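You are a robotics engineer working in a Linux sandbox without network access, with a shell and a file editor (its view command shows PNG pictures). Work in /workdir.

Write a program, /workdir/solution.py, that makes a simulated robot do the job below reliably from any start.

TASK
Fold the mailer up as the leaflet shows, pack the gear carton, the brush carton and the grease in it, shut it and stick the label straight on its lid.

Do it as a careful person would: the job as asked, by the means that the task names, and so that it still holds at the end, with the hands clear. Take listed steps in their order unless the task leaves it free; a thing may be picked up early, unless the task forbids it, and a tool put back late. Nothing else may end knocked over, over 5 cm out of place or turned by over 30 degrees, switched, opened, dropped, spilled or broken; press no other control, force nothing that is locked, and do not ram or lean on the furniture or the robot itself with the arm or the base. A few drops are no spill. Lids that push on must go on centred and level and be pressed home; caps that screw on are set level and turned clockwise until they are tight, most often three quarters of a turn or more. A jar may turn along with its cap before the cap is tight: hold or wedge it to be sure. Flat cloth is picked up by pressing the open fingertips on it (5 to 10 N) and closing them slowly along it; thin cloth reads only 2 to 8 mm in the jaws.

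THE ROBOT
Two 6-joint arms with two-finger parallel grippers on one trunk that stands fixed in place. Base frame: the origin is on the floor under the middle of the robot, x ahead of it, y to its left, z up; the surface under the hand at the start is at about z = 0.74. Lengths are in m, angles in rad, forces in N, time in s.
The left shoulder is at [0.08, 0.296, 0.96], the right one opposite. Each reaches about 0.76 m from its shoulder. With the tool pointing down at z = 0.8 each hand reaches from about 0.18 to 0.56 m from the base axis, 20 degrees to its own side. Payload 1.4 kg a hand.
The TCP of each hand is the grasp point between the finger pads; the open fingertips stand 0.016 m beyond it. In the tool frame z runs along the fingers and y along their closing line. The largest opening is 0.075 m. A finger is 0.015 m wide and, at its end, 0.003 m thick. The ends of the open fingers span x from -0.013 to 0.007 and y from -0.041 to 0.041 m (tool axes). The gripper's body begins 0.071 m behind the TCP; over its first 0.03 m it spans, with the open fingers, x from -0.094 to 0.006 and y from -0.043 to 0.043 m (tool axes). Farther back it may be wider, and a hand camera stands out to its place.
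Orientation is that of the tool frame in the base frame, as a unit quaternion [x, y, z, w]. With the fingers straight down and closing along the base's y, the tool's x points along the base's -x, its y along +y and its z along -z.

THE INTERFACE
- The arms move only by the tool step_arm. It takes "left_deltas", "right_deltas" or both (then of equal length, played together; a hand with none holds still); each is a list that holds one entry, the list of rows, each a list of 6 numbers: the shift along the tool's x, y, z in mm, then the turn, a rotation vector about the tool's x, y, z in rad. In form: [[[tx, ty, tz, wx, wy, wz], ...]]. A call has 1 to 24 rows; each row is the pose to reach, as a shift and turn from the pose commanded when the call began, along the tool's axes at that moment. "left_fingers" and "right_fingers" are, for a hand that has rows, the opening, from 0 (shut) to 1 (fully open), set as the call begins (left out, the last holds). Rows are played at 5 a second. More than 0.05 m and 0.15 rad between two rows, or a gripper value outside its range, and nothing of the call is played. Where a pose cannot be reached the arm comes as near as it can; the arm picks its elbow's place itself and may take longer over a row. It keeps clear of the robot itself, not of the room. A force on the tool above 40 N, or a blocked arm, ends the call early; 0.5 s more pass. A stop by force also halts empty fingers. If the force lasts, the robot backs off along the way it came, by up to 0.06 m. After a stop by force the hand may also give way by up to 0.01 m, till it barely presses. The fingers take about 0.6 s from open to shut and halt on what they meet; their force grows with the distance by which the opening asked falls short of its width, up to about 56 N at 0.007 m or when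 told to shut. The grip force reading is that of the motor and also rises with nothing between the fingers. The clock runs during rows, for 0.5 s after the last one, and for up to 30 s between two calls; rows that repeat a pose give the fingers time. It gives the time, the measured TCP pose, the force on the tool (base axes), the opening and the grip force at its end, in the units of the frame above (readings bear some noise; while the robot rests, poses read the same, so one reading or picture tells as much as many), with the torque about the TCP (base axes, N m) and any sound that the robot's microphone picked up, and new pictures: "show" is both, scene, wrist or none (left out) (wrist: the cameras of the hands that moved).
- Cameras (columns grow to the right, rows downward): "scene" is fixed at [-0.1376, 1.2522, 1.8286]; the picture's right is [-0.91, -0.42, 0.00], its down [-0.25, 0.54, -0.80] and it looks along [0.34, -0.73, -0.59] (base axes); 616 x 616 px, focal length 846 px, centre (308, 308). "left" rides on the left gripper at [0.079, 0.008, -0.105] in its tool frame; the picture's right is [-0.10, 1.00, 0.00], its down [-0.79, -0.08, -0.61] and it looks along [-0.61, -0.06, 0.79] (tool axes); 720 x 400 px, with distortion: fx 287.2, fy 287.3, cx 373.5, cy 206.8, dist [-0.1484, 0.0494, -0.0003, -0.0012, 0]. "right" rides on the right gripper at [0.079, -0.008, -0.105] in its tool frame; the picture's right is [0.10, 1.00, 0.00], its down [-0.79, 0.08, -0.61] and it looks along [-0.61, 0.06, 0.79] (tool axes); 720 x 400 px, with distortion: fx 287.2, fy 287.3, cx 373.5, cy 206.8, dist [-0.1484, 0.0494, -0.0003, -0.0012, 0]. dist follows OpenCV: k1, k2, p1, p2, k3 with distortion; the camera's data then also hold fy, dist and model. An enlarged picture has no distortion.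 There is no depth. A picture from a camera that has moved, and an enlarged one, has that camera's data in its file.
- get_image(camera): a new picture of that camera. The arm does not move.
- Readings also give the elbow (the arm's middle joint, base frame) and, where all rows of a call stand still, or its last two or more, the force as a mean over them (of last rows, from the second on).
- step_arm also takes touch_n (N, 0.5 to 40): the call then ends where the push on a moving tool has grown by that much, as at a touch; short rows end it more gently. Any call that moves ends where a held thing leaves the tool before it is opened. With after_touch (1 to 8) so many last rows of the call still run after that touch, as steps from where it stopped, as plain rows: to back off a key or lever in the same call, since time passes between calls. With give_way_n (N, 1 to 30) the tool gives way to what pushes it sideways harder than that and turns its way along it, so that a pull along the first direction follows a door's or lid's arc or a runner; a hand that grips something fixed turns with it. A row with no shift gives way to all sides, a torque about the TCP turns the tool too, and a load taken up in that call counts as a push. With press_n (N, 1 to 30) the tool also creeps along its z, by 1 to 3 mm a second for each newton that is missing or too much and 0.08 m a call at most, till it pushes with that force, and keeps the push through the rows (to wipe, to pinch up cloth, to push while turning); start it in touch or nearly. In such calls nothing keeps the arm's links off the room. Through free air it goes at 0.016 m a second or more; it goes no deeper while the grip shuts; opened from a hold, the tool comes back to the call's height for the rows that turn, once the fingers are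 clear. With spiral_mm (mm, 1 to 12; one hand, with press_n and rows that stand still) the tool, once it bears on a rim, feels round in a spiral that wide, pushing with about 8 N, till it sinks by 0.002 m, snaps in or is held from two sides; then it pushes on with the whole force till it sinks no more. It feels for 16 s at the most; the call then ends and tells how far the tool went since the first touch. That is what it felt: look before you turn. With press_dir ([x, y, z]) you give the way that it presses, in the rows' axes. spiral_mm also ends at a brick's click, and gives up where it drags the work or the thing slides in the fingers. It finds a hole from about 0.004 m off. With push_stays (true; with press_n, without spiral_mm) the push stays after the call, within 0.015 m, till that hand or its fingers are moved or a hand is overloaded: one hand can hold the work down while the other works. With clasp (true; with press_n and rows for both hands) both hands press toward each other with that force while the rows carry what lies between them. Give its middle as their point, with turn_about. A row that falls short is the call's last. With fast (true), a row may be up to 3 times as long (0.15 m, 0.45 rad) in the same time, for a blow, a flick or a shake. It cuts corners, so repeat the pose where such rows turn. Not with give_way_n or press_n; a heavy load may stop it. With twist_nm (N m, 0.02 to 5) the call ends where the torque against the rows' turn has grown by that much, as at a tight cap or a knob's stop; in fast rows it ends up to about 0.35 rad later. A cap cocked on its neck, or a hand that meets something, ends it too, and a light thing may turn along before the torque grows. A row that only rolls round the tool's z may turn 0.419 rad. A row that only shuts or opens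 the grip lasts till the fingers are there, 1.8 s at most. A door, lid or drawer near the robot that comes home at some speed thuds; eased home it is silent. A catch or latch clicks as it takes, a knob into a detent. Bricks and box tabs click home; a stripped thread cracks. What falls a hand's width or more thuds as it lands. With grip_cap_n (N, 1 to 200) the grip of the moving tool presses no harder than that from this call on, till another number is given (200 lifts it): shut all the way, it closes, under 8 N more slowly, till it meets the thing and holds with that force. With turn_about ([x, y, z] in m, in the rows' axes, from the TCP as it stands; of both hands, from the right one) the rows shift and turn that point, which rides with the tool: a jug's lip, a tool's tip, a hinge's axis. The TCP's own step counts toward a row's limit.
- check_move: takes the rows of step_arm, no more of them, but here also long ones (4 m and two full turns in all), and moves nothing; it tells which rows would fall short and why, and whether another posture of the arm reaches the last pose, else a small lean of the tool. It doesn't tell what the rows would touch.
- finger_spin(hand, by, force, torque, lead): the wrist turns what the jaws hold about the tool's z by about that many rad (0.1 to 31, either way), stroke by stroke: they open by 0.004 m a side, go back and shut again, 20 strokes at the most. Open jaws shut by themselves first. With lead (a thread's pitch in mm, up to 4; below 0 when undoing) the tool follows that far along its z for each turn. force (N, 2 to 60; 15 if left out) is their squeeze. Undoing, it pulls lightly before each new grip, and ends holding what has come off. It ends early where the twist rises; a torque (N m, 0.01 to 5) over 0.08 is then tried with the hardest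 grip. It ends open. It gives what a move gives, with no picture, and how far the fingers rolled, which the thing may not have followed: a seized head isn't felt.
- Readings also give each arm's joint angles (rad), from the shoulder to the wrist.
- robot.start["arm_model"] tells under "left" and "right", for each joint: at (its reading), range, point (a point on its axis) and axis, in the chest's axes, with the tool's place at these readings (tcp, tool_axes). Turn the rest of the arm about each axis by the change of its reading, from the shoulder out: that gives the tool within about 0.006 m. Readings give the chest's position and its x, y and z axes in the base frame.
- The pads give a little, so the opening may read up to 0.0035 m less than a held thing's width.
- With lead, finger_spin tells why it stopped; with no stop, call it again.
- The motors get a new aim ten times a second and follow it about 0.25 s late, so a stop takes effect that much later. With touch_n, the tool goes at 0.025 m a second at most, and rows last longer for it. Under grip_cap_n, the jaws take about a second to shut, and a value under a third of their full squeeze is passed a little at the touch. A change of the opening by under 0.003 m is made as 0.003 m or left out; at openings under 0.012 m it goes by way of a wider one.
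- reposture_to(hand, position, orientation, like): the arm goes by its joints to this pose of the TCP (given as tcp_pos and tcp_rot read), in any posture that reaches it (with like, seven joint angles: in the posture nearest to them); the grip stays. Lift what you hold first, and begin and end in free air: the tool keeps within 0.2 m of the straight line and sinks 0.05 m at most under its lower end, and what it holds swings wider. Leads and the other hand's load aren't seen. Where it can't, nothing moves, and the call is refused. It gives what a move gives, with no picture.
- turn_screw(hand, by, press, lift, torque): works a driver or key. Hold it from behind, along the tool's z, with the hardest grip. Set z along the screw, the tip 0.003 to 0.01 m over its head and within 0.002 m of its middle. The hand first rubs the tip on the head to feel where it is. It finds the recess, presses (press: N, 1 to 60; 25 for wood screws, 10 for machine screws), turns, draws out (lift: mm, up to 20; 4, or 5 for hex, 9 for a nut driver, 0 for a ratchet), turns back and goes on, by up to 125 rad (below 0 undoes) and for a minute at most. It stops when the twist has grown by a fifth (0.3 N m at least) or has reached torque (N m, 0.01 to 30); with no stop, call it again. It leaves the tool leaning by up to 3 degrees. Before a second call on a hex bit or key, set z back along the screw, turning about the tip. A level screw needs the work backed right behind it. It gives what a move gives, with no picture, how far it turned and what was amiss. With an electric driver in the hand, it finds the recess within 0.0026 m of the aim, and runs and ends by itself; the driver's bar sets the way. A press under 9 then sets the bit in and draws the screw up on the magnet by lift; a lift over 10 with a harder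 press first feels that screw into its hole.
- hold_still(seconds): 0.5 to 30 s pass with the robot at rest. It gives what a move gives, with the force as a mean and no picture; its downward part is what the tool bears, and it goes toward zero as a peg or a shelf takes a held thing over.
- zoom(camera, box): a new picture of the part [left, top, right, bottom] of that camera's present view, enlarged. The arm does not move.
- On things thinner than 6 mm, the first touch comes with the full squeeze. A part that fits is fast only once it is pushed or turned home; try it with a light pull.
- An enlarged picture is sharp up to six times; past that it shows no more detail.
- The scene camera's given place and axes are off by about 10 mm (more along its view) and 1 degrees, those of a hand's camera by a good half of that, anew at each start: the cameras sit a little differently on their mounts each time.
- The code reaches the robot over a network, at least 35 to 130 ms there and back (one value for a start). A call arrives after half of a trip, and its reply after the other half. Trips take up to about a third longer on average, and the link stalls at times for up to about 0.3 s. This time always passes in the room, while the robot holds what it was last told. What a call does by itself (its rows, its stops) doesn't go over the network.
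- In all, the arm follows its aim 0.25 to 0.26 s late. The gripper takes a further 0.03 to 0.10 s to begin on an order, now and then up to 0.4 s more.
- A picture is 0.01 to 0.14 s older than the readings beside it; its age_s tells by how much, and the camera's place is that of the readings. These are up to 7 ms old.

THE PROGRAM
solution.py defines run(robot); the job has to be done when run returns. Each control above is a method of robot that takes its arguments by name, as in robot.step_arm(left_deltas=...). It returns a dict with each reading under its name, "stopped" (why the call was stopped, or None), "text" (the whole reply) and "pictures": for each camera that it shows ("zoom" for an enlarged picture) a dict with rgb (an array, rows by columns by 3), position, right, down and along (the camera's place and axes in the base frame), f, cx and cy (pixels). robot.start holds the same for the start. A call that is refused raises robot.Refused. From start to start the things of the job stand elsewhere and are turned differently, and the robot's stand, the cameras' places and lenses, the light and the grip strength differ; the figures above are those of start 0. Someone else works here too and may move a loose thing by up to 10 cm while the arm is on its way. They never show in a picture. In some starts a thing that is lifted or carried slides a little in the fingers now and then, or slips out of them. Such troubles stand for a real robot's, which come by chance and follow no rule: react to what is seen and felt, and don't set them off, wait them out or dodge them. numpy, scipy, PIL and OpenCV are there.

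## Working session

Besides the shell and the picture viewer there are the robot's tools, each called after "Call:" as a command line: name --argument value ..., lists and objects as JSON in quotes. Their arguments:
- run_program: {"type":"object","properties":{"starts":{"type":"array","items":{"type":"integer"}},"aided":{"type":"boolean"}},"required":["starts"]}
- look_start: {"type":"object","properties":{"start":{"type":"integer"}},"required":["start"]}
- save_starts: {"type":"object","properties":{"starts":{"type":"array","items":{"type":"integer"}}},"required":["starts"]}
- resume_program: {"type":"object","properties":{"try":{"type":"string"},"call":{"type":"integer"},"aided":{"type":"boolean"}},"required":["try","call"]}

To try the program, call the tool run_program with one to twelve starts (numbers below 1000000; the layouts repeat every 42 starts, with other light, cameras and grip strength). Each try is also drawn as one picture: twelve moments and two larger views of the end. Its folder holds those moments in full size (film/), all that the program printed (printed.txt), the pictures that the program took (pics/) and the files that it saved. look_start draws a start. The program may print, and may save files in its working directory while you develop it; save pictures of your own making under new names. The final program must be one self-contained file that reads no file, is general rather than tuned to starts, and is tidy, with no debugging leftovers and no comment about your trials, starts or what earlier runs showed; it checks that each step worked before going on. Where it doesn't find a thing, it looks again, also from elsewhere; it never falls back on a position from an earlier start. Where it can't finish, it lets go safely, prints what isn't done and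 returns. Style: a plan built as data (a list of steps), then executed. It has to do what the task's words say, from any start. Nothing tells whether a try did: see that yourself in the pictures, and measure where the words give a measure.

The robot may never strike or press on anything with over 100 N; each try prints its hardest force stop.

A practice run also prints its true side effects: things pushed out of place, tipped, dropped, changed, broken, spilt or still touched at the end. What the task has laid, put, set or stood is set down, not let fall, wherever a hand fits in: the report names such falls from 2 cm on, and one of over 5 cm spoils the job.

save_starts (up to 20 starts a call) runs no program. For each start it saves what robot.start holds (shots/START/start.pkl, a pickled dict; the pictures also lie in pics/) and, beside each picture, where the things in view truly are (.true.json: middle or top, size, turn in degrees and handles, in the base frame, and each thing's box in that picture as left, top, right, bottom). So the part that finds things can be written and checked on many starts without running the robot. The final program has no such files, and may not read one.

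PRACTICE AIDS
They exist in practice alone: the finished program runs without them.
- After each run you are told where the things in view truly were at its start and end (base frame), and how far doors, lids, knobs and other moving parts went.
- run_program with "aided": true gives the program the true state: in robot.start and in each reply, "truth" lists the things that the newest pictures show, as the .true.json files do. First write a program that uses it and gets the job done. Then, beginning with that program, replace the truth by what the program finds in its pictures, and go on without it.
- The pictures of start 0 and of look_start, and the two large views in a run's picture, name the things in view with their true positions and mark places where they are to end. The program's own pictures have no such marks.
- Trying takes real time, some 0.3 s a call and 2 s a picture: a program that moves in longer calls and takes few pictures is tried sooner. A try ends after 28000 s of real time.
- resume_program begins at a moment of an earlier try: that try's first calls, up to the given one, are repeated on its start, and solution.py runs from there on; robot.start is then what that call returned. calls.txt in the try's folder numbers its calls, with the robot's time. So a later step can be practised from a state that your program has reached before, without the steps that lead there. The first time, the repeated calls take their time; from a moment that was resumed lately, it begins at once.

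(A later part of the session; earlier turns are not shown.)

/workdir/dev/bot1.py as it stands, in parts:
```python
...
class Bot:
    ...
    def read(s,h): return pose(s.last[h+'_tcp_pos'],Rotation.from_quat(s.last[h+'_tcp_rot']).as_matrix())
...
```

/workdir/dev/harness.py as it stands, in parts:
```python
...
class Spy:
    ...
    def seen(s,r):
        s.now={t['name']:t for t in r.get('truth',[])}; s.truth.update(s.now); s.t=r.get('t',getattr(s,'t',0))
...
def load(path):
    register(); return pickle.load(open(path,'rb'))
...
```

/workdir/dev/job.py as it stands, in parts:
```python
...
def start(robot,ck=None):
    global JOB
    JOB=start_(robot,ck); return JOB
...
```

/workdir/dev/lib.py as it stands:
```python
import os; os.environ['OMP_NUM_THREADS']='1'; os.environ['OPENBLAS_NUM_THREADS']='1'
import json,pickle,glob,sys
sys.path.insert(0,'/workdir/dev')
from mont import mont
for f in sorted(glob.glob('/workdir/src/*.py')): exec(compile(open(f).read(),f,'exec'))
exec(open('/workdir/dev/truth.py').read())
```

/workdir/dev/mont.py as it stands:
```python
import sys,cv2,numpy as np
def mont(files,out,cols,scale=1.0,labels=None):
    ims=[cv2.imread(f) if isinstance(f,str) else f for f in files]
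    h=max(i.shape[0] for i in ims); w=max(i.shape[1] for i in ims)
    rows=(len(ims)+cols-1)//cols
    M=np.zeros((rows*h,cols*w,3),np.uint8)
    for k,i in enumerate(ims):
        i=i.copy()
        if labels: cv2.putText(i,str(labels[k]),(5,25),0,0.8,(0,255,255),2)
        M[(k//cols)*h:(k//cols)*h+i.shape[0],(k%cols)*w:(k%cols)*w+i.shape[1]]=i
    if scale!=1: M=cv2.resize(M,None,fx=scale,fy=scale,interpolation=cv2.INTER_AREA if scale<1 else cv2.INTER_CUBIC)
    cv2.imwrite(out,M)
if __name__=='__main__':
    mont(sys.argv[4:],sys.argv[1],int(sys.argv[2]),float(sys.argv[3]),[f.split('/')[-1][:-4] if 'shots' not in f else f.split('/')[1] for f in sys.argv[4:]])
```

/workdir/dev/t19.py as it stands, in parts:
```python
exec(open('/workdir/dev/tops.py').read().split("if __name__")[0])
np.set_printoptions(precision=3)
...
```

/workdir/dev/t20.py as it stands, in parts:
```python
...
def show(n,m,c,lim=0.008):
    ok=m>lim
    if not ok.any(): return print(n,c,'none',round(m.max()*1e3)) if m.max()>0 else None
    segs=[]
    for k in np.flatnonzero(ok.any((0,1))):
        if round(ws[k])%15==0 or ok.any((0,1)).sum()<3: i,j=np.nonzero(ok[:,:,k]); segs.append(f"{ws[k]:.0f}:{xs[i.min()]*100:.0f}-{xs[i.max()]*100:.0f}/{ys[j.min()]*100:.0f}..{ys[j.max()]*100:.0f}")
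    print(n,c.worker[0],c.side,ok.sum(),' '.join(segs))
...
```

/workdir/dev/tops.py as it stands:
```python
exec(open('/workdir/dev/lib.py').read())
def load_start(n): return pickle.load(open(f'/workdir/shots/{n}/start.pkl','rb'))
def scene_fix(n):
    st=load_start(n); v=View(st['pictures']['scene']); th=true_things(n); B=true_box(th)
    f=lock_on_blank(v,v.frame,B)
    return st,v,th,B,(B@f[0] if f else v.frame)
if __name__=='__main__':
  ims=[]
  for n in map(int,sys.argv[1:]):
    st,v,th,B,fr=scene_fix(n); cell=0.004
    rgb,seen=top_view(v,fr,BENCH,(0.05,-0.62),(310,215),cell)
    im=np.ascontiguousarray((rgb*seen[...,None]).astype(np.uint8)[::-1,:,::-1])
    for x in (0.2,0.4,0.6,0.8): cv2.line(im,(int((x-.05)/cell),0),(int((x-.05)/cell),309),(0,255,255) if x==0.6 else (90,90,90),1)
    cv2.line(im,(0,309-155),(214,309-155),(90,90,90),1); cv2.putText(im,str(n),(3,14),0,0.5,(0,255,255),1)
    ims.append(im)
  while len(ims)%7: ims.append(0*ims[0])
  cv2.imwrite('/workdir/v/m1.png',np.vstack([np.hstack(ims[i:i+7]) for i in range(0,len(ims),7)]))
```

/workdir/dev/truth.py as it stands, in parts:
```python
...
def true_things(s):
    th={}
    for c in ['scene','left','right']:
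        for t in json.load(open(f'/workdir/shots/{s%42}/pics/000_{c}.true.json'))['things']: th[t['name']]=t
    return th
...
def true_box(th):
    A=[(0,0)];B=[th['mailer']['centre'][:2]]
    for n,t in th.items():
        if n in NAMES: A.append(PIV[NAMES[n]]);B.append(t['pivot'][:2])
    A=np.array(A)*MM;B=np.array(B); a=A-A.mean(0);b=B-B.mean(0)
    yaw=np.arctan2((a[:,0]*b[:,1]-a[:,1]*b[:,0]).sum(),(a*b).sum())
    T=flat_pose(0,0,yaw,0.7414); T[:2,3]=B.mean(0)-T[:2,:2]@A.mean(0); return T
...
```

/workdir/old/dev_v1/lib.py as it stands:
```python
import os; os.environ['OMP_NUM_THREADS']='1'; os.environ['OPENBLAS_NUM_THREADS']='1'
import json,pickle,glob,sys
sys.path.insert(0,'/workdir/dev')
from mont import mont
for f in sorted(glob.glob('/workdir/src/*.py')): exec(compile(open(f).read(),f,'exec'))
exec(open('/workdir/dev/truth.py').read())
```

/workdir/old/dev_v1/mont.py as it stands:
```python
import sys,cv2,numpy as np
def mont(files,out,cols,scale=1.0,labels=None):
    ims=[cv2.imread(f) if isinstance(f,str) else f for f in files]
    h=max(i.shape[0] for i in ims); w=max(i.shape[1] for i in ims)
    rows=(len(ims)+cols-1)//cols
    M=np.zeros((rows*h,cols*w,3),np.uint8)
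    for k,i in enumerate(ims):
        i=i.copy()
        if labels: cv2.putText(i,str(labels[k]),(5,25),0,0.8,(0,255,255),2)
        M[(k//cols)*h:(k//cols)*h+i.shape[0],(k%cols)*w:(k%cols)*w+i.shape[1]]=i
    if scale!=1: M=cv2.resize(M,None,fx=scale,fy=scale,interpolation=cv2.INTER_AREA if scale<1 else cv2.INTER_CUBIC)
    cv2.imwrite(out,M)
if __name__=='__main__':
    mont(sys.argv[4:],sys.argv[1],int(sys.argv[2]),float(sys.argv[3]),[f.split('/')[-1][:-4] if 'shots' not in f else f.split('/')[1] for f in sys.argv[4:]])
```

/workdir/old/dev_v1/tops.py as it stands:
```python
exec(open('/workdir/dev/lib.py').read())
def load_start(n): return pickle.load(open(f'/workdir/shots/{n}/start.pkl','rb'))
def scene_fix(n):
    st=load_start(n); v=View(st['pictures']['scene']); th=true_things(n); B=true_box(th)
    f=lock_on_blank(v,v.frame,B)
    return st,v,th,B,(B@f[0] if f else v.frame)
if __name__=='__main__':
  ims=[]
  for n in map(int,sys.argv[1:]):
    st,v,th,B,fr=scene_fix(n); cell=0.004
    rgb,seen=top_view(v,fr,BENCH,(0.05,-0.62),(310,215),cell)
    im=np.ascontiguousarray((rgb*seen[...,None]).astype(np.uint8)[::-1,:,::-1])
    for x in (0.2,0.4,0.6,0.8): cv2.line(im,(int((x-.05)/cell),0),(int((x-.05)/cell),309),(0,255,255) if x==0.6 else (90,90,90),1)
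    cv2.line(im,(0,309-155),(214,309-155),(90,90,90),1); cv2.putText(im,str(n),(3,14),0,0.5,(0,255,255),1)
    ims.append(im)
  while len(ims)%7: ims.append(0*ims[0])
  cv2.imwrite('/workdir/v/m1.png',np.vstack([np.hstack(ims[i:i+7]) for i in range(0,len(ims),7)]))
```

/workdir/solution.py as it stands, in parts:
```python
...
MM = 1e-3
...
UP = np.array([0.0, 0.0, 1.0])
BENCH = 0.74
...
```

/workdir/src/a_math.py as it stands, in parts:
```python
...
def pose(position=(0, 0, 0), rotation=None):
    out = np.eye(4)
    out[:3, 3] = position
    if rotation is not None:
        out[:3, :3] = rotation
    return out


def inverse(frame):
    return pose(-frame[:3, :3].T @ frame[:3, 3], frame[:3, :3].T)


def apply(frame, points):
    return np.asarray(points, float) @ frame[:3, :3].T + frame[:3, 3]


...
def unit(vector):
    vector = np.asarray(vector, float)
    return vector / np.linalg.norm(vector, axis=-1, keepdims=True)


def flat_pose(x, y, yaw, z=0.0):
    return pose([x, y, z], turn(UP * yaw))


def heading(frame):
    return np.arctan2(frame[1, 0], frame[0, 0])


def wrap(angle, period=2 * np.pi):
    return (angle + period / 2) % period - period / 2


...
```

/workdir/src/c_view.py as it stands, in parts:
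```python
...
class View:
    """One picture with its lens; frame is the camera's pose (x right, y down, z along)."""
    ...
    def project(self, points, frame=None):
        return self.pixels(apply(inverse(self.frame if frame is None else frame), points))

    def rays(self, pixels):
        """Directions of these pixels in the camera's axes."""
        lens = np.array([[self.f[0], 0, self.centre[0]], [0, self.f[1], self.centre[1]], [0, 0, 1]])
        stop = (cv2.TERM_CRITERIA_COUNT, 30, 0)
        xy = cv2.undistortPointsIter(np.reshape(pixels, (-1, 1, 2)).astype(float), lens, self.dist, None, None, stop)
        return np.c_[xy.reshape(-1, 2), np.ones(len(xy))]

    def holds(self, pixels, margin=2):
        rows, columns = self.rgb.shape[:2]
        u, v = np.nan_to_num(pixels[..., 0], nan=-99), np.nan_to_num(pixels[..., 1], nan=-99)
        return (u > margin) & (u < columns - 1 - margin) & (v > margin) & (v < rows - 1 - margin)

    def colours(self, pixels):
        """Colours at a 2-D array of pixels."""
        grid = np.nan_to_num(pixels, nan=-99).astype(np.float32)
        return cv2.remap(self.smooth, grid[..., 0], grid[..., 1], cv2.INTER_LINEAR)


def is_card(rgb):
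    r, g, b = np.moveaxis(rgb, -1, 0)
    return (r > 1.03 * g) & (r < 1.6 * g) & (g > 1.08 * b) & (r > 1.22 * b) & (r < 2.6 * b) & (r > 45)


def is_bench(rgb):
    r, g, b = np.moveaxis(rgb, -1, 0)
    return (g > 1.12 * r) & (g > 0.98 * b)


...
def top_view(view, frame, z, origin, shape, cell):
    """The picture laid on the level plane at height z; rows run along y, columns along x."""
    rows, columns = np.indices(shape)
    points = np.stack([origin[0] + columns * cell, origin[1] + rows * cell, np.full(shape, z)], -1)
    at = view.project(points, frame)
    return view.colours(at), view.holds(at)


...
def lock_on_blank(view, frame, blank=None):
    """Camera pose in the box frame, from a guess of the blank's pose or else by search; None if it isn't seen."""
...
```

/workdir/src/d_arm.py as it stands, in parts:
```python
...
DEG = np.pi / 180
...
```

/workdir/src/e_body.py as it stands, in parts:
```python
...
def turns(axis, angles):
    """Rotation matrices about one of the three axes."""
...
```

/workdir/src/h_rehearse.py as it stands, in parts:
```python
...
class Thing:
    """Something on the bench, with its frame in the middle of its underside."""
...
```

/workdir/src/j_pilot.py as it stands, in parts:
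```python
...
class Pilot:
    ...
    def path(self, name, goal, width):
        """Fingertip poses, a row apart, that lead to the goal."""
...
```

View /workdir/v/m1.png

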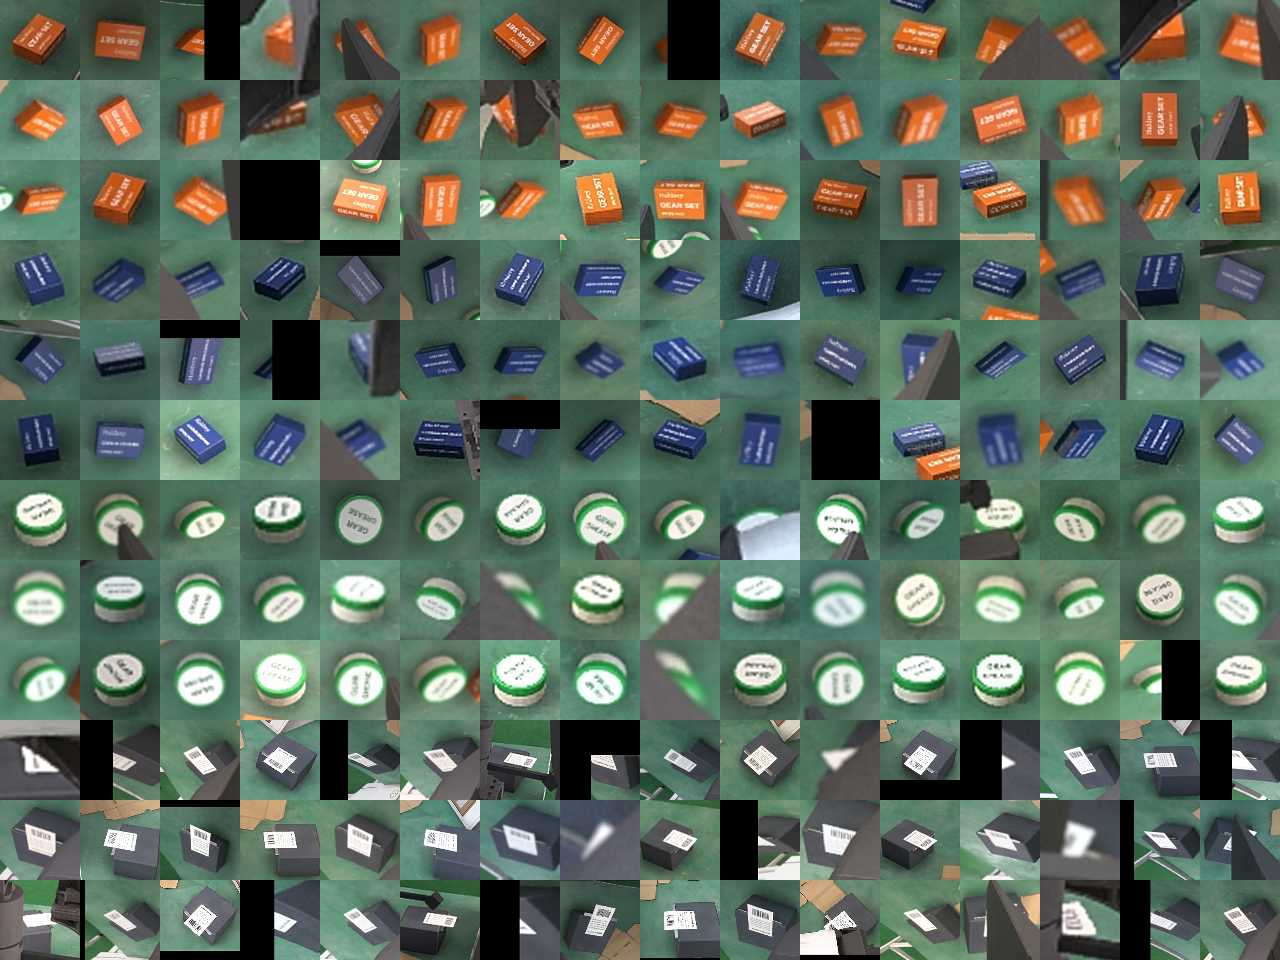

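```bash
cd /workdir && cat > src/k_things.py <<'EOF'


# ---------------------------------------------------------------- finding the things on the bench

def _cuboid(x, y, z):
    return np.array([(i * x / 2, j * y / 2, k * z) for i in (1, -1) for j in (1, -1) for k in (0, 1)]) * MM


def _disc(diameter, z):
    return np.array([(np.cos(a) * diameter / 2, np.sin(a) * diameter / 2, z) for a in np.arange(32) * np.pi / 16]) * MM


def orange(rgb):
    return (rgb[..., 0] - rgb[..., 1]) / (rgb[..., 0] + rgb[..., 1] + 20)


def blue(rgb):
    return (rgb[..., 2] - rgb[..., 1]) / (rgb[..., 2] + rgb[..., 1] + 20)


def white(rgb):
    return rgb.min(-1) / 255


def vivid_green(rgb):
    return (rgb[..., 1] - rgb[..., ::2].max(-1)) / (rgb[..., 1] + 20)


# shape: the points whose outline shows in the tint, from the middle of the thing's foot on the bench.
Kind = namedtuple("Kind", "size shape tint levels ring")
KINDS = {
    "gear carton": Kind((0.056, 0.040, 0.020), _cuboid(56, 40, 20), orange, (0.03, 0.1, 0.17, 0.22), None),
    "brush carton": Kind((0.050, 0.034, 0.018), _cuboid(50, 34, 18), blue, (-0.02, 0.02, 0.06, 0.11), None),
    "grease": Kind((0.042, 0.042, 0.020), _disc(35, 20), white, (0.26, 0.34, 0.43, 0.53, 0.64, 0.76), _disc(39.5, 20)),
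    "label": Kind((0.056, 0.080, 0.0752), _cuboid(56, 80, 0) + UP * 0.0752, white, (0.26, 0.34, 0.43, 0.53, 0.64, 0.76), None),
}
ITEMS = ("gear carton", "brush carton", "grease")
YAWS = np.arange(0, 180, 0.5) * DEG
COMPASS = np.array([np.cos(np.arange(48) * np.pi / 24), np.sin(np.arange(48) * np.pi / 24)])


def onto_plane(eye, directions, z):
    return (eye + directions * (z - eye[2]) / np.minimum(directions[..., 2:], -1e-3))[..., :2]


def match_outline(outline, eye, shape):
    """The pose at which a shape shows this outline on the plane of its top, and the misfit."""
    middle = np.r_[(outline.min(0) + outline.max(0)) / 2, BENCH]
    shown = onto_plane(eye, shape @ turns(2, -YAWS) + middle - eye, BENCH + shape[:, 2].max())
    misfit = (outline @ COMPASS).max(0) - (shown @ COMPASS).max(1)
    shift = misfit @ COMPASS.T * 2 / COMPASS.shape[1]
    rest = misfit - shift @ COMPASS
    rest = np.sqrt(rest.var(1) + (0.4 * rest.mean(1)) ** 2)
    k = rest.argmin()
    return flat_pose(*middle[:2] + shift[k], YAWS[k], BENCH), rest[k]


def spot(view, frame, kind, allowed):
    """The best match of a thing in a picture among the allowed places: its pose and misfit, or None."""
    eye, top, best = frame[:3, 3], BENCH + kind.shape[:, 2].max(), (None, 1.0)
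    tint, area = kind.tint(view.smooth), kind.size[0] * kind.size[1]
    for level in kind.levels:
        mask = cv2.morphologyEx((tint > level).astype(np.uint8), cv2.MORPH_OPEN, np.ones((2, 2), np.uint8), anchor=(0, 0))
        for contour in cv2.findContours(mask, cv2.RETR_LIST, cv2.CHAIN_APPROX_SIMPLE)[0]:
            hull = cv2.convexHull(contour)
            if cv2.contourArea(hull) < 40 or cv2.contourArea(contour, True) > -0.6 * cv2.contourArea(hull):
                continue
            pixels = hull[:, 0] + 1.0
            outline = onto_plane(eye, view.rays(pixels) @ frame[:3, :3].T, top)
            if not (view.holds(pixels).all() and allowed(outline.mean(0))
                    and 0.35 * area < cv2.contourArea(outline.astype(np.float32)) < 3 * area):
                continue
            place, misfit = match_outline(outline, eye, kind.shape)
            grain = np.linalg.norm(eye - place[:3, 3]) / view.f[0]
            if kind.ring is not None:
                ring = view.colours(view.project(apply(place, kind.ring), frame)[None])
                misfit += np.mean(vivid_green(ring) > 0.27) < 0.4
            if misfit < min(best[1], 0.9 * MM + 0.5 * grain):
                best = place, misfit
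    return best if best[0] is not None else None
EOF
cat > dev/t30.py <<'EOF'
exec(open('/workdir/dev/tops.py').read().split("if __name__")[0])
import time
F='/workdir/dev/frames.pkl'
if not os.path.exists(F):
    D={}
    for n in range(46):
        st=load_start(n); B=true_box(true_things(n))
        for c in('scene','left','right'):
            v=View(st['pictures'][c]); f=lock_on_blank(v,v.frame,B if c=='scene' else None); D[n,c]=B@f[0] if f else None
    pickle.dump(D,open(F,'wb'))
D=pickle.load(open(F,'rb'))
if __name__=='__main__':
  res={}; bad=[]; t=time.time()
  for (n,c),fr in D.items():
    if fr is None: continue
    v=View(load_start(n)['pictures'][c]); th=true_things(n); seen={t['name']:t for t in json.load(open(f'/workdir/shots/{n}/pics/000_{c}.true.json'))['things']}
    for k,kind in KINDS.items():
        r=spot(v,fr,kind,lambda p:0.15<p[0]<0.8 and abs(p[1])<0.62)
        if r is None:
            res.setdefault((k,c=='scene'),[]).append([np.nan]*3+[k in seen])
            if k in seen and 'box' in seen[k]: bad.append((n,c,seen[k]['box'],'-'))
            continue
        e=np.linalg.norm(r[0][:2,3]-th[k]['centre'][:2])*1e3; ye=abs(wrap(heading(r[0])/DEG-th[k]['yaw'],180))*(k!='grease')
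        res.setdefault((k,c=='scene'),[]).append([e,ye,r[1]*1e3,1])
        if e>8 or ye>10:
            print(n,c,k,round(e),round(ye),round(r[1]*1e3,1)); p=v.project(r[0][:3,3][None]+UP*kind.size[2],fr)[0]; bad.append((n,c,np.r_[p-20,p+20],'X'))
  for k,a in res.items():
    a=np.array(a); ok=np.isfinite(a[:,0]); print(k,ok.sum(),'of',a[:,3].sum(),'med',np.median(a[ok,:3],0),'p90',np.percentile(a[ok,:3],90,0))
  print(time.time()-t); ims=[]
  for n,c,b,tag in bad:
    im=cv2.imread(f'/workdir/shots/{n}/pics/000_{c}.png'); cx,cy=(b[0]+b[2])/2,(b[1]+b[3])/2; h=max(b[2]-b[0],b[3]-b[1])*0.9
    i=cv2.warpAffine(im,np.array([[h/45,0,cx-h],[0,h/45,cy-h]]),(90,90),flags=cv2.WARP_INVERSE_MAP|cv2.INTER_CUBIC); cv2.putText(i,f'{n}{c[0]}{tag}',(1,12),0,0.4,(0,255,255),1); ims.append(i)
  mont(ims,'/workdir/v/m1.png',16)
EOF
python3 dev/t30.py
```

```text
('gear carton', True) 32 of 46.0 med [2.2  0.5  0.81] p90 [3.14 1.5  1.15]
('brush carton', True) 40 of 46.0 med [2.02 0.75 0.9 ] p90 [2.79 2.   1.23]
('grease', True) 15 of 46.0 med [1.87 0.   0.26] p90 [2.5  0.   0.38]
('label', True) 30 of 46.0 med [2.43 0.5  0.49] p90 [3.01 1.   1.01]
('gear carton', False) 59 of 92.0 med [2.25 0.5  0.76] p90 [3.29 2.   1.1 ]
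('brush carton', False) 58 of 92.0 med [1.98 0.5  0.72] p90 [3.16 1.5  1.08]
('grease', False) 40 of 92.0 med [2.54 0.   0.26] p90 [3.1  0.   0.48]
('label', False) 31 of 92.0 med [2.25 1.   0.63] p90 [3.79 1.5  1.09]
29.81937599182129
```

View /workdir/v/m1.png

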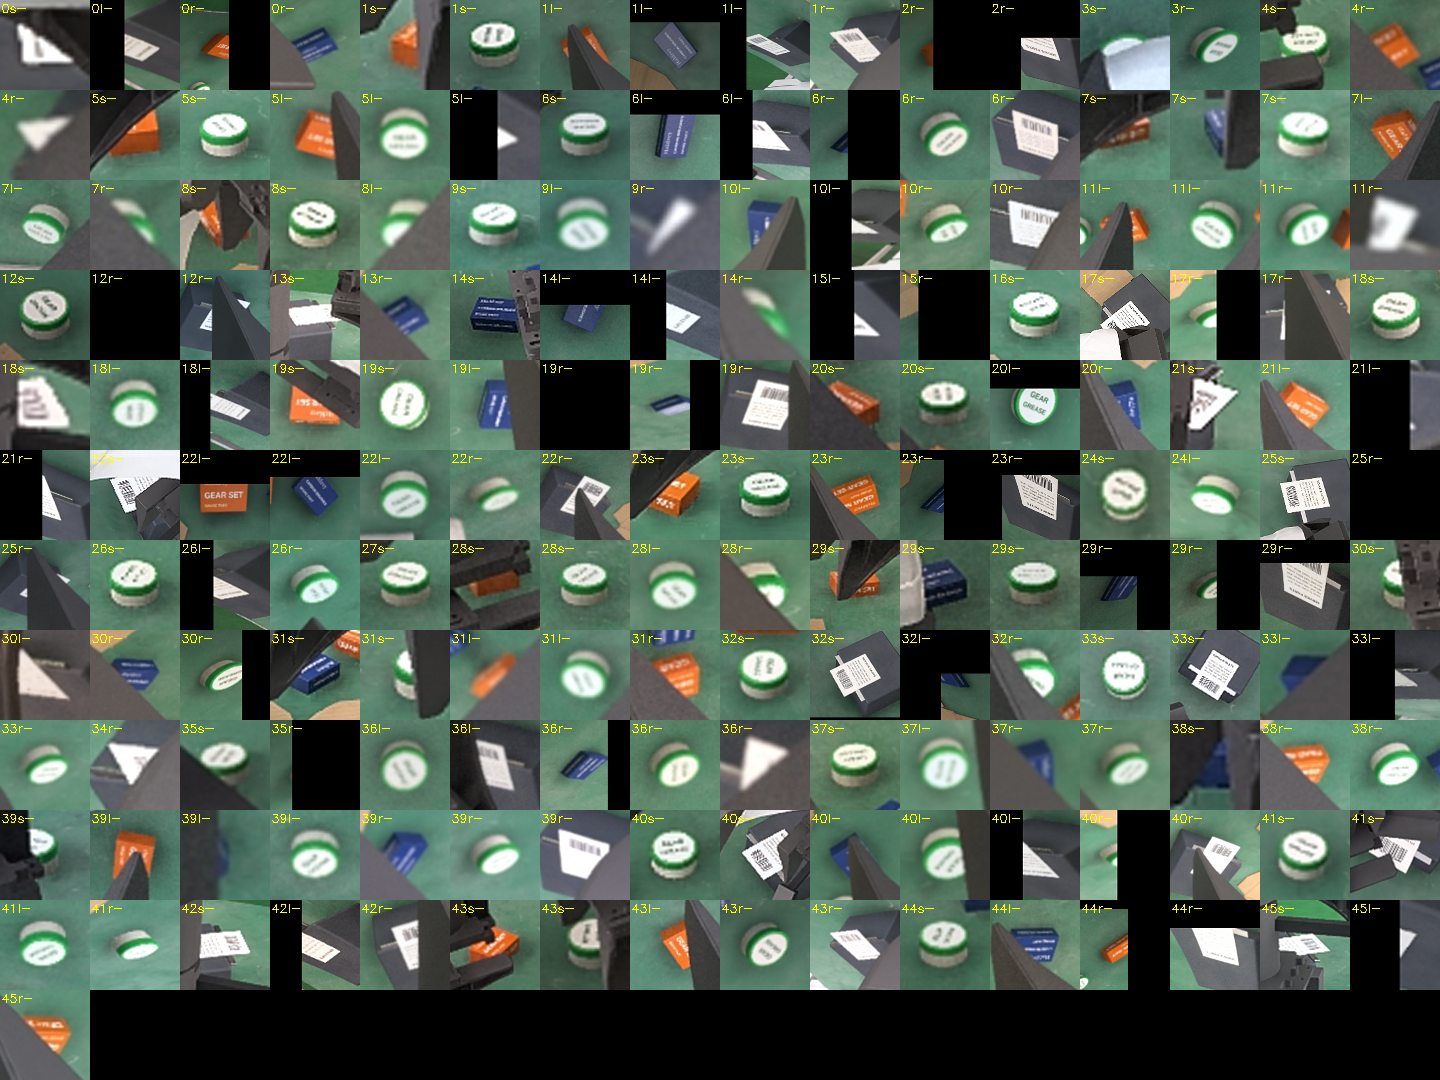

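```bash
cd /workdir && python3 - <<'EOF'
s=open('src/k_things.py').read()
a=s.index('# shape: the points'); 
s=s[:a]+'''# shape: the points, from the middle of the thing's foot, whose outline shows in the tint once 3.5 mm are pared off.
Kind = namedtuple("Kind", "size shape tint levels ring")
PARING, GREYS = 3.5 * MM, (0.26, 0.34, 0.43, 0.53, 0.64, 0.76)
KINDS = {
    "gear carton": Kind((0.056, 0.040, 0.020), _cuboid(49, 33, 20), orange, (0.03, 0.1, 0.17, 0.22), None),
    "brush carton": Kind((0.050, 0.034, 0.018), _cuboid(43, 27, 18), blue, (-0.02, 0.02, 0.06, 0.11), None),
    "grease": Kind((0.042, 0.042, 0.020), _disc(28, 20), white, GREYS, np.vstack([_disc(39.5, 20), _disc(42, 18)])),
    "label": Kind((0.056, 0.080, 0.0752), _cuboid(49, 73, 0) + UP * 0.0752, white, GREYS, None),
}
ITEMS = ("gear carton", "brush carton", "grease")
YAWS = np.arange(0, 180, 0.5) * DEG
COMPASS = np.array([np.cos(np.arange(48) * np.pi / 24), np.sin(np.arange(48) * np.pi / 24)])


def match_outline(outline, eye, shape, ground):
    """The pose at which a shape shows this outline on the plane of its top, and the misfit."""
    middle = np.r_[(outline.min(0) + outline.max(0)) / 2, ground]
    rays = shape @ turns(2, -YAWS) + middle - eye
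    shown = (eye + rays * (ground + shape[:, 2].max() - eye[2]) / rays[..., 2:])[..., :2]
    misfit = (outline @ COMPASS).max(0) - (shown @ COMPASS).max(1)
    shift = misfit @ COMPASS.T * 2 / COMPASS.shape[1]
    rest = misfit - shift @ COMPASS
    rest = np.sqrt(rest.var(1) + (0.4 * rest.mean(1)) ** 2)
    k = rest.argmin()
    return flat_pose(*middle[:2] + shift[k], YAWS[k], ground), rest[k]


def spot(view, kind, low, high, ground=BENCH):
    """The pose of the best match of a thing between two corners of the bench, or None."""
    eye, best = view.frame[:3, 3], (None, 1.0)
    low, high = np.array(low) - 0.05, np.array(high) + 0.05
    cell = max(0.5 * MM, np.sqrt(np.prod(high - low)) / 800)
    rgb, seen = top_view(view, view.frame, ground + kind.size[2], low, ((high - low) / cell).astype(int)[::-1], cell)
    tint, area = kind.tint(rgb), np.prod(np.ptp(kind.shape[:, :2], axis=0)) / cell ** 2
    for level in kind.levels:
        mask = ((tint > level) & seen).astype(np.uint8)
        cv2.drawContours(mask, cv2.findContours(mask, cv2.RETR_EXTERNAL, cv2.CHAIN_APPROX_SIMPLE)[0], -1, 1, -1)
        core = cv2.distanceTransform(mask, cv2.DIST_L2, cv2.DIST_MASK_PRECISE) > PARING / cell
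        for contour in cv2.findContours(core.astype(np.uint8), cv2.RETR_EXTERNAL, cv2.CHAIN_APPROX_SIMPLE)[0]:
            hull = cv2.convexHull(contour)
            if not (0.45 * area < cv2.contourArea(hull) < min(3 * area, 1.25 * cv2.contourArea(contour))):
                continue
            place, misfit = match_outline(low + hull[:, 0] * cell, eye, kind.shape, ground)
            if kind.ring is not None:
                ring = view.colours(view.project(apply(place, kind.ring))[None])
                misfit += np.percentile(vivid_green(ring), 80) < 0.26
            if misfit < min(best[1], 0.9 * MM + 0.5 * np.linalg.norm(eye - place[:3, 3]) / view.f[0]):
                best = place, misfit
    return best[0]
'''
open('src/k_things.py','w').write(s)
s=open('dev/t30.py').read()
s=s.replace("r=spot(v,fr,kind,lambda p:0.15<p[0]<0.8 and abs(p[1])<0.62)","v.frame=fr; r=spot(v,kind,(0.18,-0.58),(0.76,0.58)); r=None if r is None else (r,0)")
s=s.replace("append([e,ye,r[1]*1e3,1])","append([e,ye,(r[0][:2,3]-th[k]['centre'][:2])@unit(r[0][:2,3]-fr[:2,3])*1e3,1])")
open('dev/t30.py','w').write(s)
EOF
python3 dev/t30.py
```

```text
('gear carton', True) 32 of 46.0 med [ 2.06  0.5  -0.81] p90 [3.02 1.5  2.45]
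('brush carton', True) 41 of 46.0 med [ 1.97  1.   -0.69] p90 [2.87 1.5  2.34]
('grease', True) 37 of 46.0 med [ 2.18  0.   -1.71] p90 [3.02 0.   1.86]
('label', True) 33 of 46.0 med [2.38 0.5  1.49] p90 [3.54 1.   2.88]
('gear carton', False) 58 of 92.0 med [ 2.21  1.   -1.32] p90 [3.21 1.65 0.56]
('brush carton', False) 62 of 92.0 med [ 2.02  0.5  -0.9 ] p90 [3.2  1.5  0.95]
('grease', False) 63 of 92.0 med [ 2.52  0.   -1.83] p90 [3.3  0.   0.35]
('label', False) 33 of 92.0 med [ 2.29  1.   -1.72] p90 [ 3.75  1.5  -0.44]
144.98267555236816
```

View /workdir/v/m1.png

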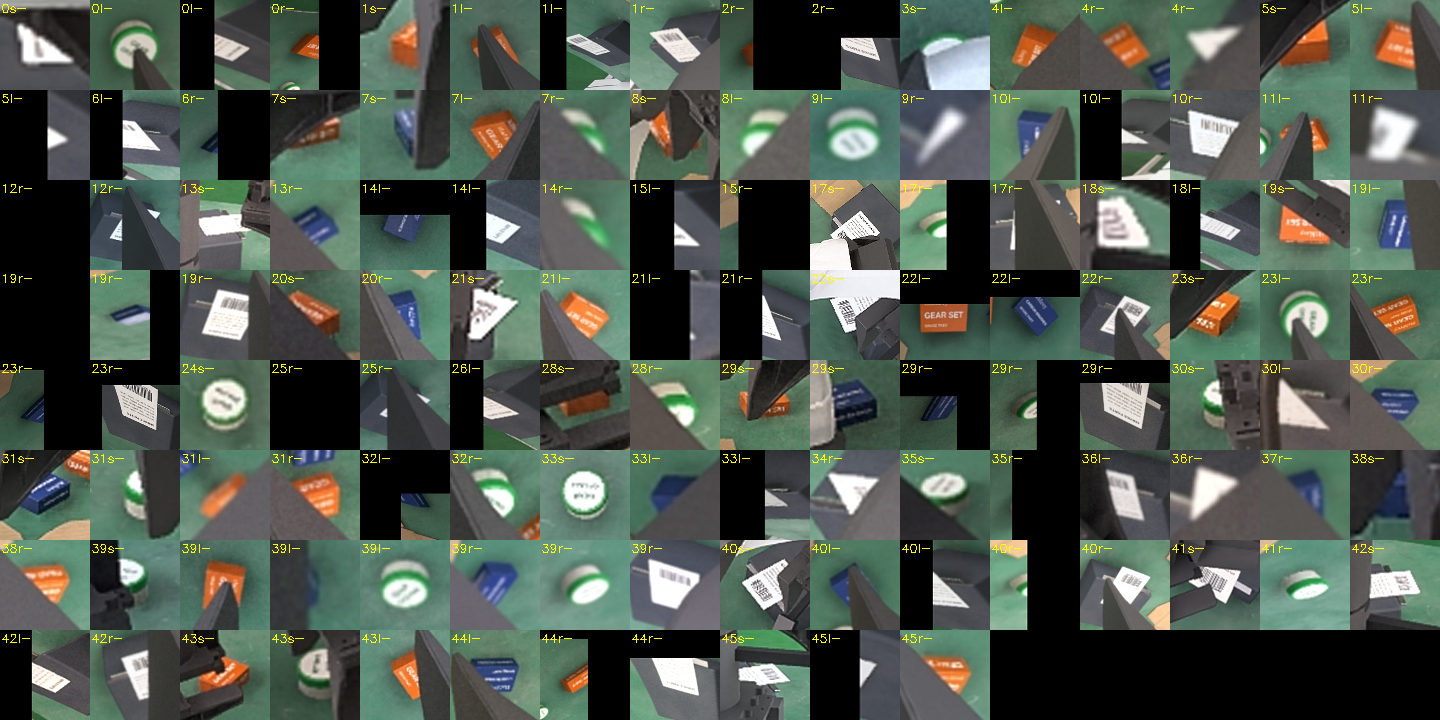

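```bash
cd /workdir && cat > /tmp/q.py <<'EOF'
exec(open('/workdir/dev/t30.py').read().split("if __name__")[0])
E=[]
for (n,c),fr in list(D.items())[:60]:
    if fr is None: continue
    v=View(load_start(n)['pictures'][c]); th=true_things(n); v.frame=fr; B=true_box(th)
    for k,kind in KINDS.items():
        p=np.array(th[k]['centre'][:2]); r=spot(v,kind,p-0.02,p+0.02)
        if r is not None: E.append(np.r_[B[:2,:2].T@(r[:2,3]-p)*1e3,list(KINDS).index(k)])
E=np.array(E)
for k in range(4): print(E[E[:,2]==k].mean(0),E[E[:,2]==k].std(0))
th=true_things(3); B=true_box(th)
for n,t in th.items():
    if 'mailer' in n: print(n,(apply(inverse(B),t.get('pivot',t['centre']))*1e3).round(1),{k:v for k,v in t.items() if k not in('name','box','pivot','centre')})
EOF
python3 /tmp/q.py | cut -c1-220
```

```text
Traceback (most recent call last):
  File "/tmp/q.py", line 1, in <module>
    exec(open('/workdir/dev/t30.py').read().split("if __name__")[0])
    ~~~~^^^^^^^^^^^^^^^^^^^^^^^^^^^^^^^^^^^^^^^^^^^^^^^^^^^^^^^^^^^^
  File "<string>", line 1
    exec(open('/workdir/dev/tops.py').read().split("
                                                   ^
SyntaxError: unterminated string literal (detected at line 1)
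```

```bash
cd /workdir && sed -i "1s#.*#exec(open('/workdir/dev/lib.py').read()); D=pickle.load(open('/workdir/dev/frames.pkl','rb')); load_start=lambda n:pickle.load(open(f'/workdir/shots/{n}/start.pkl','rb'))#" /tmp/q.py; python3 /tmp/q.py | cut -c1-220
```

```text
[1.2  0.05 0.  ] [1.62 1.08 0.  ]
[1.41 0.27 1.  ] [1.68 1.2  0.  ]
[ 1.23 -0.15  2.  ] [1.67 0.76 0.  ]
[-1.4  -0.28  3.  ] [2.01 1.39 0.  ]
mailer [-0.1  0.1 -0.4] {'size': [0.186, 0.113, 0.003], 'yaw': 87.0, 'tilt': 0, 'foot_top_z': [0.74, 0.743]}Traceback (most recent call last):
  File "/tmp/q.py", line 13, in <module>
    if 'mailer' in n: print(n,(apply(inverse(B),t.get('pivot',t['centre']))*1e3).round(1),{k:v for k,v in t.items() if k not in('name','box','pivot','centre')})
                                                              ~^^^^^^^^^^
KeyError: 'centre'
```

```bash
cd /workdir && cat >> src/k_things.py <<'EOF'


def bench_limits(views):
    """The x of the bench's front edge, and the leaflet that stands at its back; None for what doesn't show."""
    cell, origin, shape = 0.003, np.array([0.08, -0.6]), (400, 280)
    bench, paper = np.zeros(shape, bool), np.zeros(shape, bool)
    for view in views:
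        rgb, seen = top_view(view, view.frame, BENCH, origin, shape, cell)
        green = is_bench(rgb) & (vivid_green(rgb) < 0.27) & (rgb[..., 0] < 0.85 * rgb[..., 1]) & seen
        pale = (rgb.min(-1) > 0.72 * rgb.max(-1)) & (rgb.max(-1) > 100) & seen & ~green
        bench |= cv2.morphologyEx(green.astype(np.uint8), cv2.MORPH_OPEN, np.ones((5, 5), np.uint8)) > 0
        paper |= pale & ~np.roll(pale, 1, 1) & np.roll(pale, -2, 1) & np.roll(green, 3, 1) & np.roll(green, 6, 1)
    columns = np.flatnonzero(bench.sum(0) > 25)
    edge = origin[0] + columns[0] * cell if len(columns) else None
    points = origin + cell * np.argwhere(paper)[:, ::-1]
    points = points[(points[:, 0] > 0.5) & (np.abs(points[:, 1]) < 0.35)]
    lines = []
    for yaw in np.arange(-20, 20.1, 0.5) * DEG:
        steps = (points @ [np.cos(yaw), np.sin(yaw)] / cell).astype(int)
        votes = np.convolve(np.bincount(steps, minlength=320), [0.7, 1, 0.7], "same")
        lines += [(count, (step + 0.5) * cell, yaw) for step, count in enumerate(votes) if count > 35]
    if not lines:
        return edge, None
    nearest = min(distance for count, distance, _ in lines if count > 0.55 * max(lines)[0])
    _, distance, yaw = max(line for line in lines if line[1] < nearest + 0.02)
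    foot = flat_pose(0, 0, yaw, BENCH) @ pose([distance, 0, 0])
    across = np.arange(-0.5, 0.5, cell)
    cells = ((apply(foot, np.c_[0 * across + 0.012, across, 0 * across])[:, :2] - origin) / cell).astype(int)
    free = across[bench[cells[:, 1].clip(0, shape[0] - 1), cells[:, 0].clip(0, shape[1] - 1)]]
    local = apply(inverse(foot), np.c_[points, np.zeros(len(points))])
    middle = np.median(local[np.abs(local[:, 0]) < 0.005, 1])
    first, last = free[free < middle - 0.05].max(initial=-0.35), free[free > middle + 0.05].min(initial=0.35)
    return edge, Thing(foot @ pose([0.075, (first + last) / 2, 0]), (0.15, last - first + 0.02, 0.3))
EOF
cat > dev/t31.py <<'EOF'
exec(open('/workdir/dev/lib.py').read()); D=pickle.load(open('/workdir/dev/frames.pkl','rb')); load_start=lambda n:pickle.load(open(f'/workdir/shots/{n}/start.pkl','rb'))
LEAF=pickle.load(open('/workdir/dev/leaf.pkl','rb'))
for n in range(46):
    st=load_start(n); V={}
    for c in('scene','left','right'):
        if D[n,c] is not None: V[c]=View(st['pictures'][c]); V[c].frame=D[n,c]
    a,d,lo,hi,cnt,ea,ex=LEAF[n%42]; o=f'{n} old {ex:.3f} {d:.3f} {a/DEG:.0f}'
    for vs in([V['scene']] if 'scene' in V else [],list(V.values())):
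        e,L=bench_limits(vs); o+=f' | {e and round(e,3)} '
        if L: p=L.frame[:2,:2].T@L.frame[:2,3]; o+=f'{p[0]-.075:.3f} {heading(L.frame)/DEG:.0f} c{p[1]:.2f} len {L.size[1]:.2f}'
    print(o)
EOF
python3 dev/t31.py
```

```text
0 old 0.240 0.680 0 | 0.245 0.679 0 c0.02 len 0.46 | 0.245 0.679 0 c0.03 len 0.45
1 old 0.240 0.714 -2 | 0.245 0.719 -2 c-0.08 len 0.57 | 0.245 0.719 -2 c-0.04 len 0.47
2 old 0.192 0.652 -3 | 0.194 0.653 -3 c0.02 len 0.46 | 0.191 0.652 -3 c0.03 len 0.44
3 old 0.192 0.672 -2 | 0.188 0.673 -2 c-0.08 len 0.46 | 0.188 0.673 -2 c-0.07 len 0.45
4 old 0.291 0.745 -6 | 0.296 0.746 -6 c0.05 len 0.46 | 0.293 0.746 -6 c0.05 len 0.46
5 old 0.241 0.699 -4 | 0.245 0.704 -4 c-0.04 len 0.46 | 0.173 0.703 -4 c-0.04 len 0.44
6 old 0.190 0.672 0 | 0.194 0.674 0 c0.02 len 0.46 | 0.191 0.670 0 c0.02 len 0.44
7 old 0.193 0.657 -2 | 0.188 0.662 -2 c-0.05 len 0.46 | 0.185 0.662 -2 c-0.05 len 0.46
8 old 0.215 0.661 -0 | 0.197 0.661 0 c-0.04 len 0.46 | 0.194 0.661 0 c-0.04 len 0.46
9 old 0.293 0.736 -4 | 0.137 0.737 -4 c-0.04 len 0.64 | 0.137 0.737 -4 c0.03 len 0.45
10 old 0.292 0.741 -4 | 0.152 0.743 -4 c0.10 len 0.46 | 0.152 0.743 -4 c0.10 len 0.46
11 old 0.342 0.805 -2 | 0.14 0.805 -2 c0.10 len 0.46 | 0.14 0.805 -2 c0.10 len 0.45
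12 old 0.291 0.748 0 | 0.194 0.749 0 c0.06 len 0.46 | 0.194 0.749 0 c0.05 len 0.44
13 old 0.193 0.589 12 | 0.197 0.647 1 c0.06 len 0.48 | 0.197 0.647 1 c0.06 len 0.46
14 old 0.002 0.610 2 | 0.155 0.611 2 c-0.11 len 0.46 | 0.155 0.611 2 c-0.12 len 0.44
15 old 0.191 0.640 -4 | 0.134 0.643 -4 c0.06 len 0.46 | 0.134 0.643 -4 c0.06 len 0.46
16 old 0.292 0.738 -6 | 0.296 0.739 -6 c0.13 len 0.46 | 0.146 0.739 -6 c0.13 len 0.46
17 old 0.292 0.753 6 | 0.296 0.752 6 c-0.05 len 0.45 | 0.296 0.752 6 c-0.05 len 0.44
18 old 0.241 0.693 -6 | 0.245 0.695 -5 c0.12 len 0.46 | 0.245 0.695 -5 c0.13 len 0.45
19 old 0.241 0.700 0 | 0.245 0.701 0 c-0.01 len 0.45 | 0.245 0.701 0 c-0.01 len 0.44
20 old 0.161 0.603 -4 | 0.143 0.608 -4 c-0.07 len 0.46 | 0.143 0.611 -5 c-0.07 len 0.44
21 old 0.193 0.659 -4 | 0.191 0.658 -4 c0.03 len 0.46 | 0.191 0.658 -4 c0.03 len 0.45
22 old 0.255 0.657 -0 | 0.194 0.655 0 c0.01 len 0.45 | 0.191 0.655 0 c0.01 len 0.44
23 old 0.187 0.604 -2 | 0.173 0.608 -3 c-0.02 len 0.50 | 0.173 0.607 -3 c-0.05 len 0.44
24 old 0.291 0.765 -6 | 0.17 0.764 -6 c-0.07 len 0.45 | 0.17 0.764 -6 c-0.07 len 0.45
25 old 0.241 0.695 12 | 0.245 0.695 11 c0.02 len 0.45 | 0.17 0.695 11 c0.02 len 0.45
26 old 0.342 0.804 6 | 0.344 0.802 6 c-0.04 len 0.46 | 0.344 0.805 6 c-0.04 len 0.45
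27 old 0.291 0.750 -1 | 0.296 0.752 -1 c0.08 len 0.46 | 0.296 0.749 -2 c0.09 len 0.46
28 old 0.291 0.771 0 | 0.218 0.772 0 c0.05 len 0.46 | 0.218 0.769 0 c0.04 len 0.44
29 old 0.140 0.609 -3 | 0.143 0.611 -4 c-0.07 len 0.46 | 0.143 0.611 -4 c-0.08 len 0.44
30 old 0.242 0.680 6 | 0.245 0.683 6 c-0.15 len 0.41 | 0.245 0.679 6 c-0.16 len 0.40
31 old 0.219 0.643 -2 | 0.194 0.644 -2 c0.07 len 0.46 | 0.194 0.644 -2 c0.07 len 0.46
32 old 0.322 0.615 0 | 0.164 0.617 0 c-0.06 len 0.46 | 0.164 0.614 1 c-0.08 len 0.44
33 old 0.242 0.700 0 | 0.128 0.701 0 c-0.05 len 0.45 | 0.128 0.701 0 c-0.05 len 0.45
34 old 0.292 0.731 -9 | 0.149 0.734 -8 c0.14 len 0.44 | 0.149 0.734 -8 c0.14 len 0.44
35 old 0.228 0.655 -4 | 0.221 0.655 -3 c-0.02 len 0.46 | 0.194 0.655 -3 c-0.02 len 0.44
36 old 0.192 0.666 5 | 0.194 0.665 4 c-0.03 len 0.66 | 0.194 0.664 5 c0.06 len 0.45
37 old 0.242 0.689 -2 | 0.245 0.695 -5 c-0.05 len 0.46 | 0.191 0.692 -5 c-0.05 len 0.44
38 old 0.290 0.757 2 | 0.239 0.758 2 c0.02 len 0.46 | 0.239 0.758 2 c0.01 len 0.44
39 old 0.291 0.766 2 | 0.23 0.767 2 c0.03 len 0.45 | 0.203 0.767 2 c0.03 len 0.45
40 old 0.241 0.690 -4 | 0.245 0.692 -4 c0.17 len 0.38 | 0.245 0.692 -4 c0.17 len 0.38
41 old 0.292 0.760 2 | 0.215 0.761 1 c-0.01 len 0.46 | 0.215 0.761 1 c-0.01 len 0.44
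42 old 0.240 0.680 0 | 0.245 0.679 0 c0.02 len 0.46 | 0.245 0.680 0 c0.02 len 0.46
43 old 0.240 0.714 -2 | 0.245 0.719 -2 c-0.02 len 0.46 | 0.167 0.719 -2 c-0.03 len 0.44
44 old 0.192 0.652 -3 | 0.194 0.653 -3 c0.04 len 0.46 | 0.194 0.649 -3 c0.03 len 0.45
45 old 0.192 0.672 -2 | 0.164 0.674 -2 c-0.07 len 0.46 | 0.164 0.673 -2 c-0.07 len 0.45
```

```bash
cd /workdir && python3 - <<'EOF'
s=open('src/k_things.py').read()
s=s.replace('''    bench, paper = np.zeros(shape, bool), np.zeros(shape, bool)
''','''    bench, paper, trim = np.zeros((3,) + shape, bool)
''')
s=s.replace('''    columns = np.flatnonzero(bench.sum(0) > 25)
    edge = origin[0] + columns[0] * cell if len(columns) else None
''','''        ridge = rgb[..., 0] - np.maximum(np.roll(rgb[..., 0], 2, 1), np.roll(rgb[..., 0], -2, 1) + 8) > 10
        trim |= ridge & ~is_card(rgb) & np.roll(seen, 3, 1) & np.roll(green, -3, 1) & np.roll(green, -6, 1)
    votes = (trim | np.roll(trim, -1, 1)).sum(0)[:120]
    edge = origin[0] + (votes.argmax() + 1) * cell if votes.max() > 35 else None
''')
open('src/k_things.py','w').write(s)
EOF
python3 dev/t31.py | awk '{printf "%s:%s %s %s d%.2f   ", $1,$3,$7,$14,$8-$14; if (NR%4==0) print ""}'
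```

```text
0:0.240 0.242 0.242 d0.44   1:0.240 0.242 0.242 d0.48   2:0.192 0.194 0.194 d0.46   3:0.192 0.194 0.194 d0.48   
4:0.291 0.293 0.29 d0.46   5:0.241 0.242 0.242 d0.46   6:0.190 0.191 0.194 d0.48   7:0.193 0.194 0.194 d0.47   
8:0.215 0.191 0.191 d0.47   9:0.293 0.293 0.293 d0.44   10:0.292 0.293 0.29 d0.45   11:0.342 0.344 0.341 d0.46   
12:0.291 0.293 0.29 d0.46   13:0.193 0.194 0.194 d0.45   14:0.002 None None d0.61   15:0.191 0.191 0.191 d0.45   
16:0.292 0.293 0.29 d0.45   17:0.292 0.293 0.29 d0.46   18:0.241 0.242 0.242 d0.45   19:0.241 0.242 0.242 d0.46   
20:0.161 0.14 0.14 d0.47   21:0.193 0.194 0.194 d0.46   22:0.255 None None d0.66   23:0.187 None None d0.61   
24:0.291 0.293 0.29 d0.47   25:0.241 0.242 0.242 d0.45   26:0.342 0.341 0.338 d0.46   27:0.291 0.29 0.29 d0.46   
28:0.291 0.293 0.293 d0.48   29:0.140 0.137 0.137 d0.47   30:0.242 0.242 0.242 d0.44   31:0.219 None 0.191 d0.45   
32:0.322 None None d0.62   33:0.242 0.242 0.242 d0.46   34:0.292 0.296 0.293 d0.44   35:0.228 None 0.194 d0.46   
36:0.192 0.191 0.191 d0.47   37:0.242 0.242 0.242 d0.45   38:0.290 0.29 0.29 d0.47   39:0.291 0.293 0.293 d0.47   
40:0.241 0.242 0.242 d0.45   41:0.292 0.293 0.29 d0.47   42:0.240 0.245 0.242 d0.44   43:0.240 0.242 0.242 d0.48   
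44:0.192 0.191 0.191 d0.46   45:0.192 0.191 0.191 d0.48   
```

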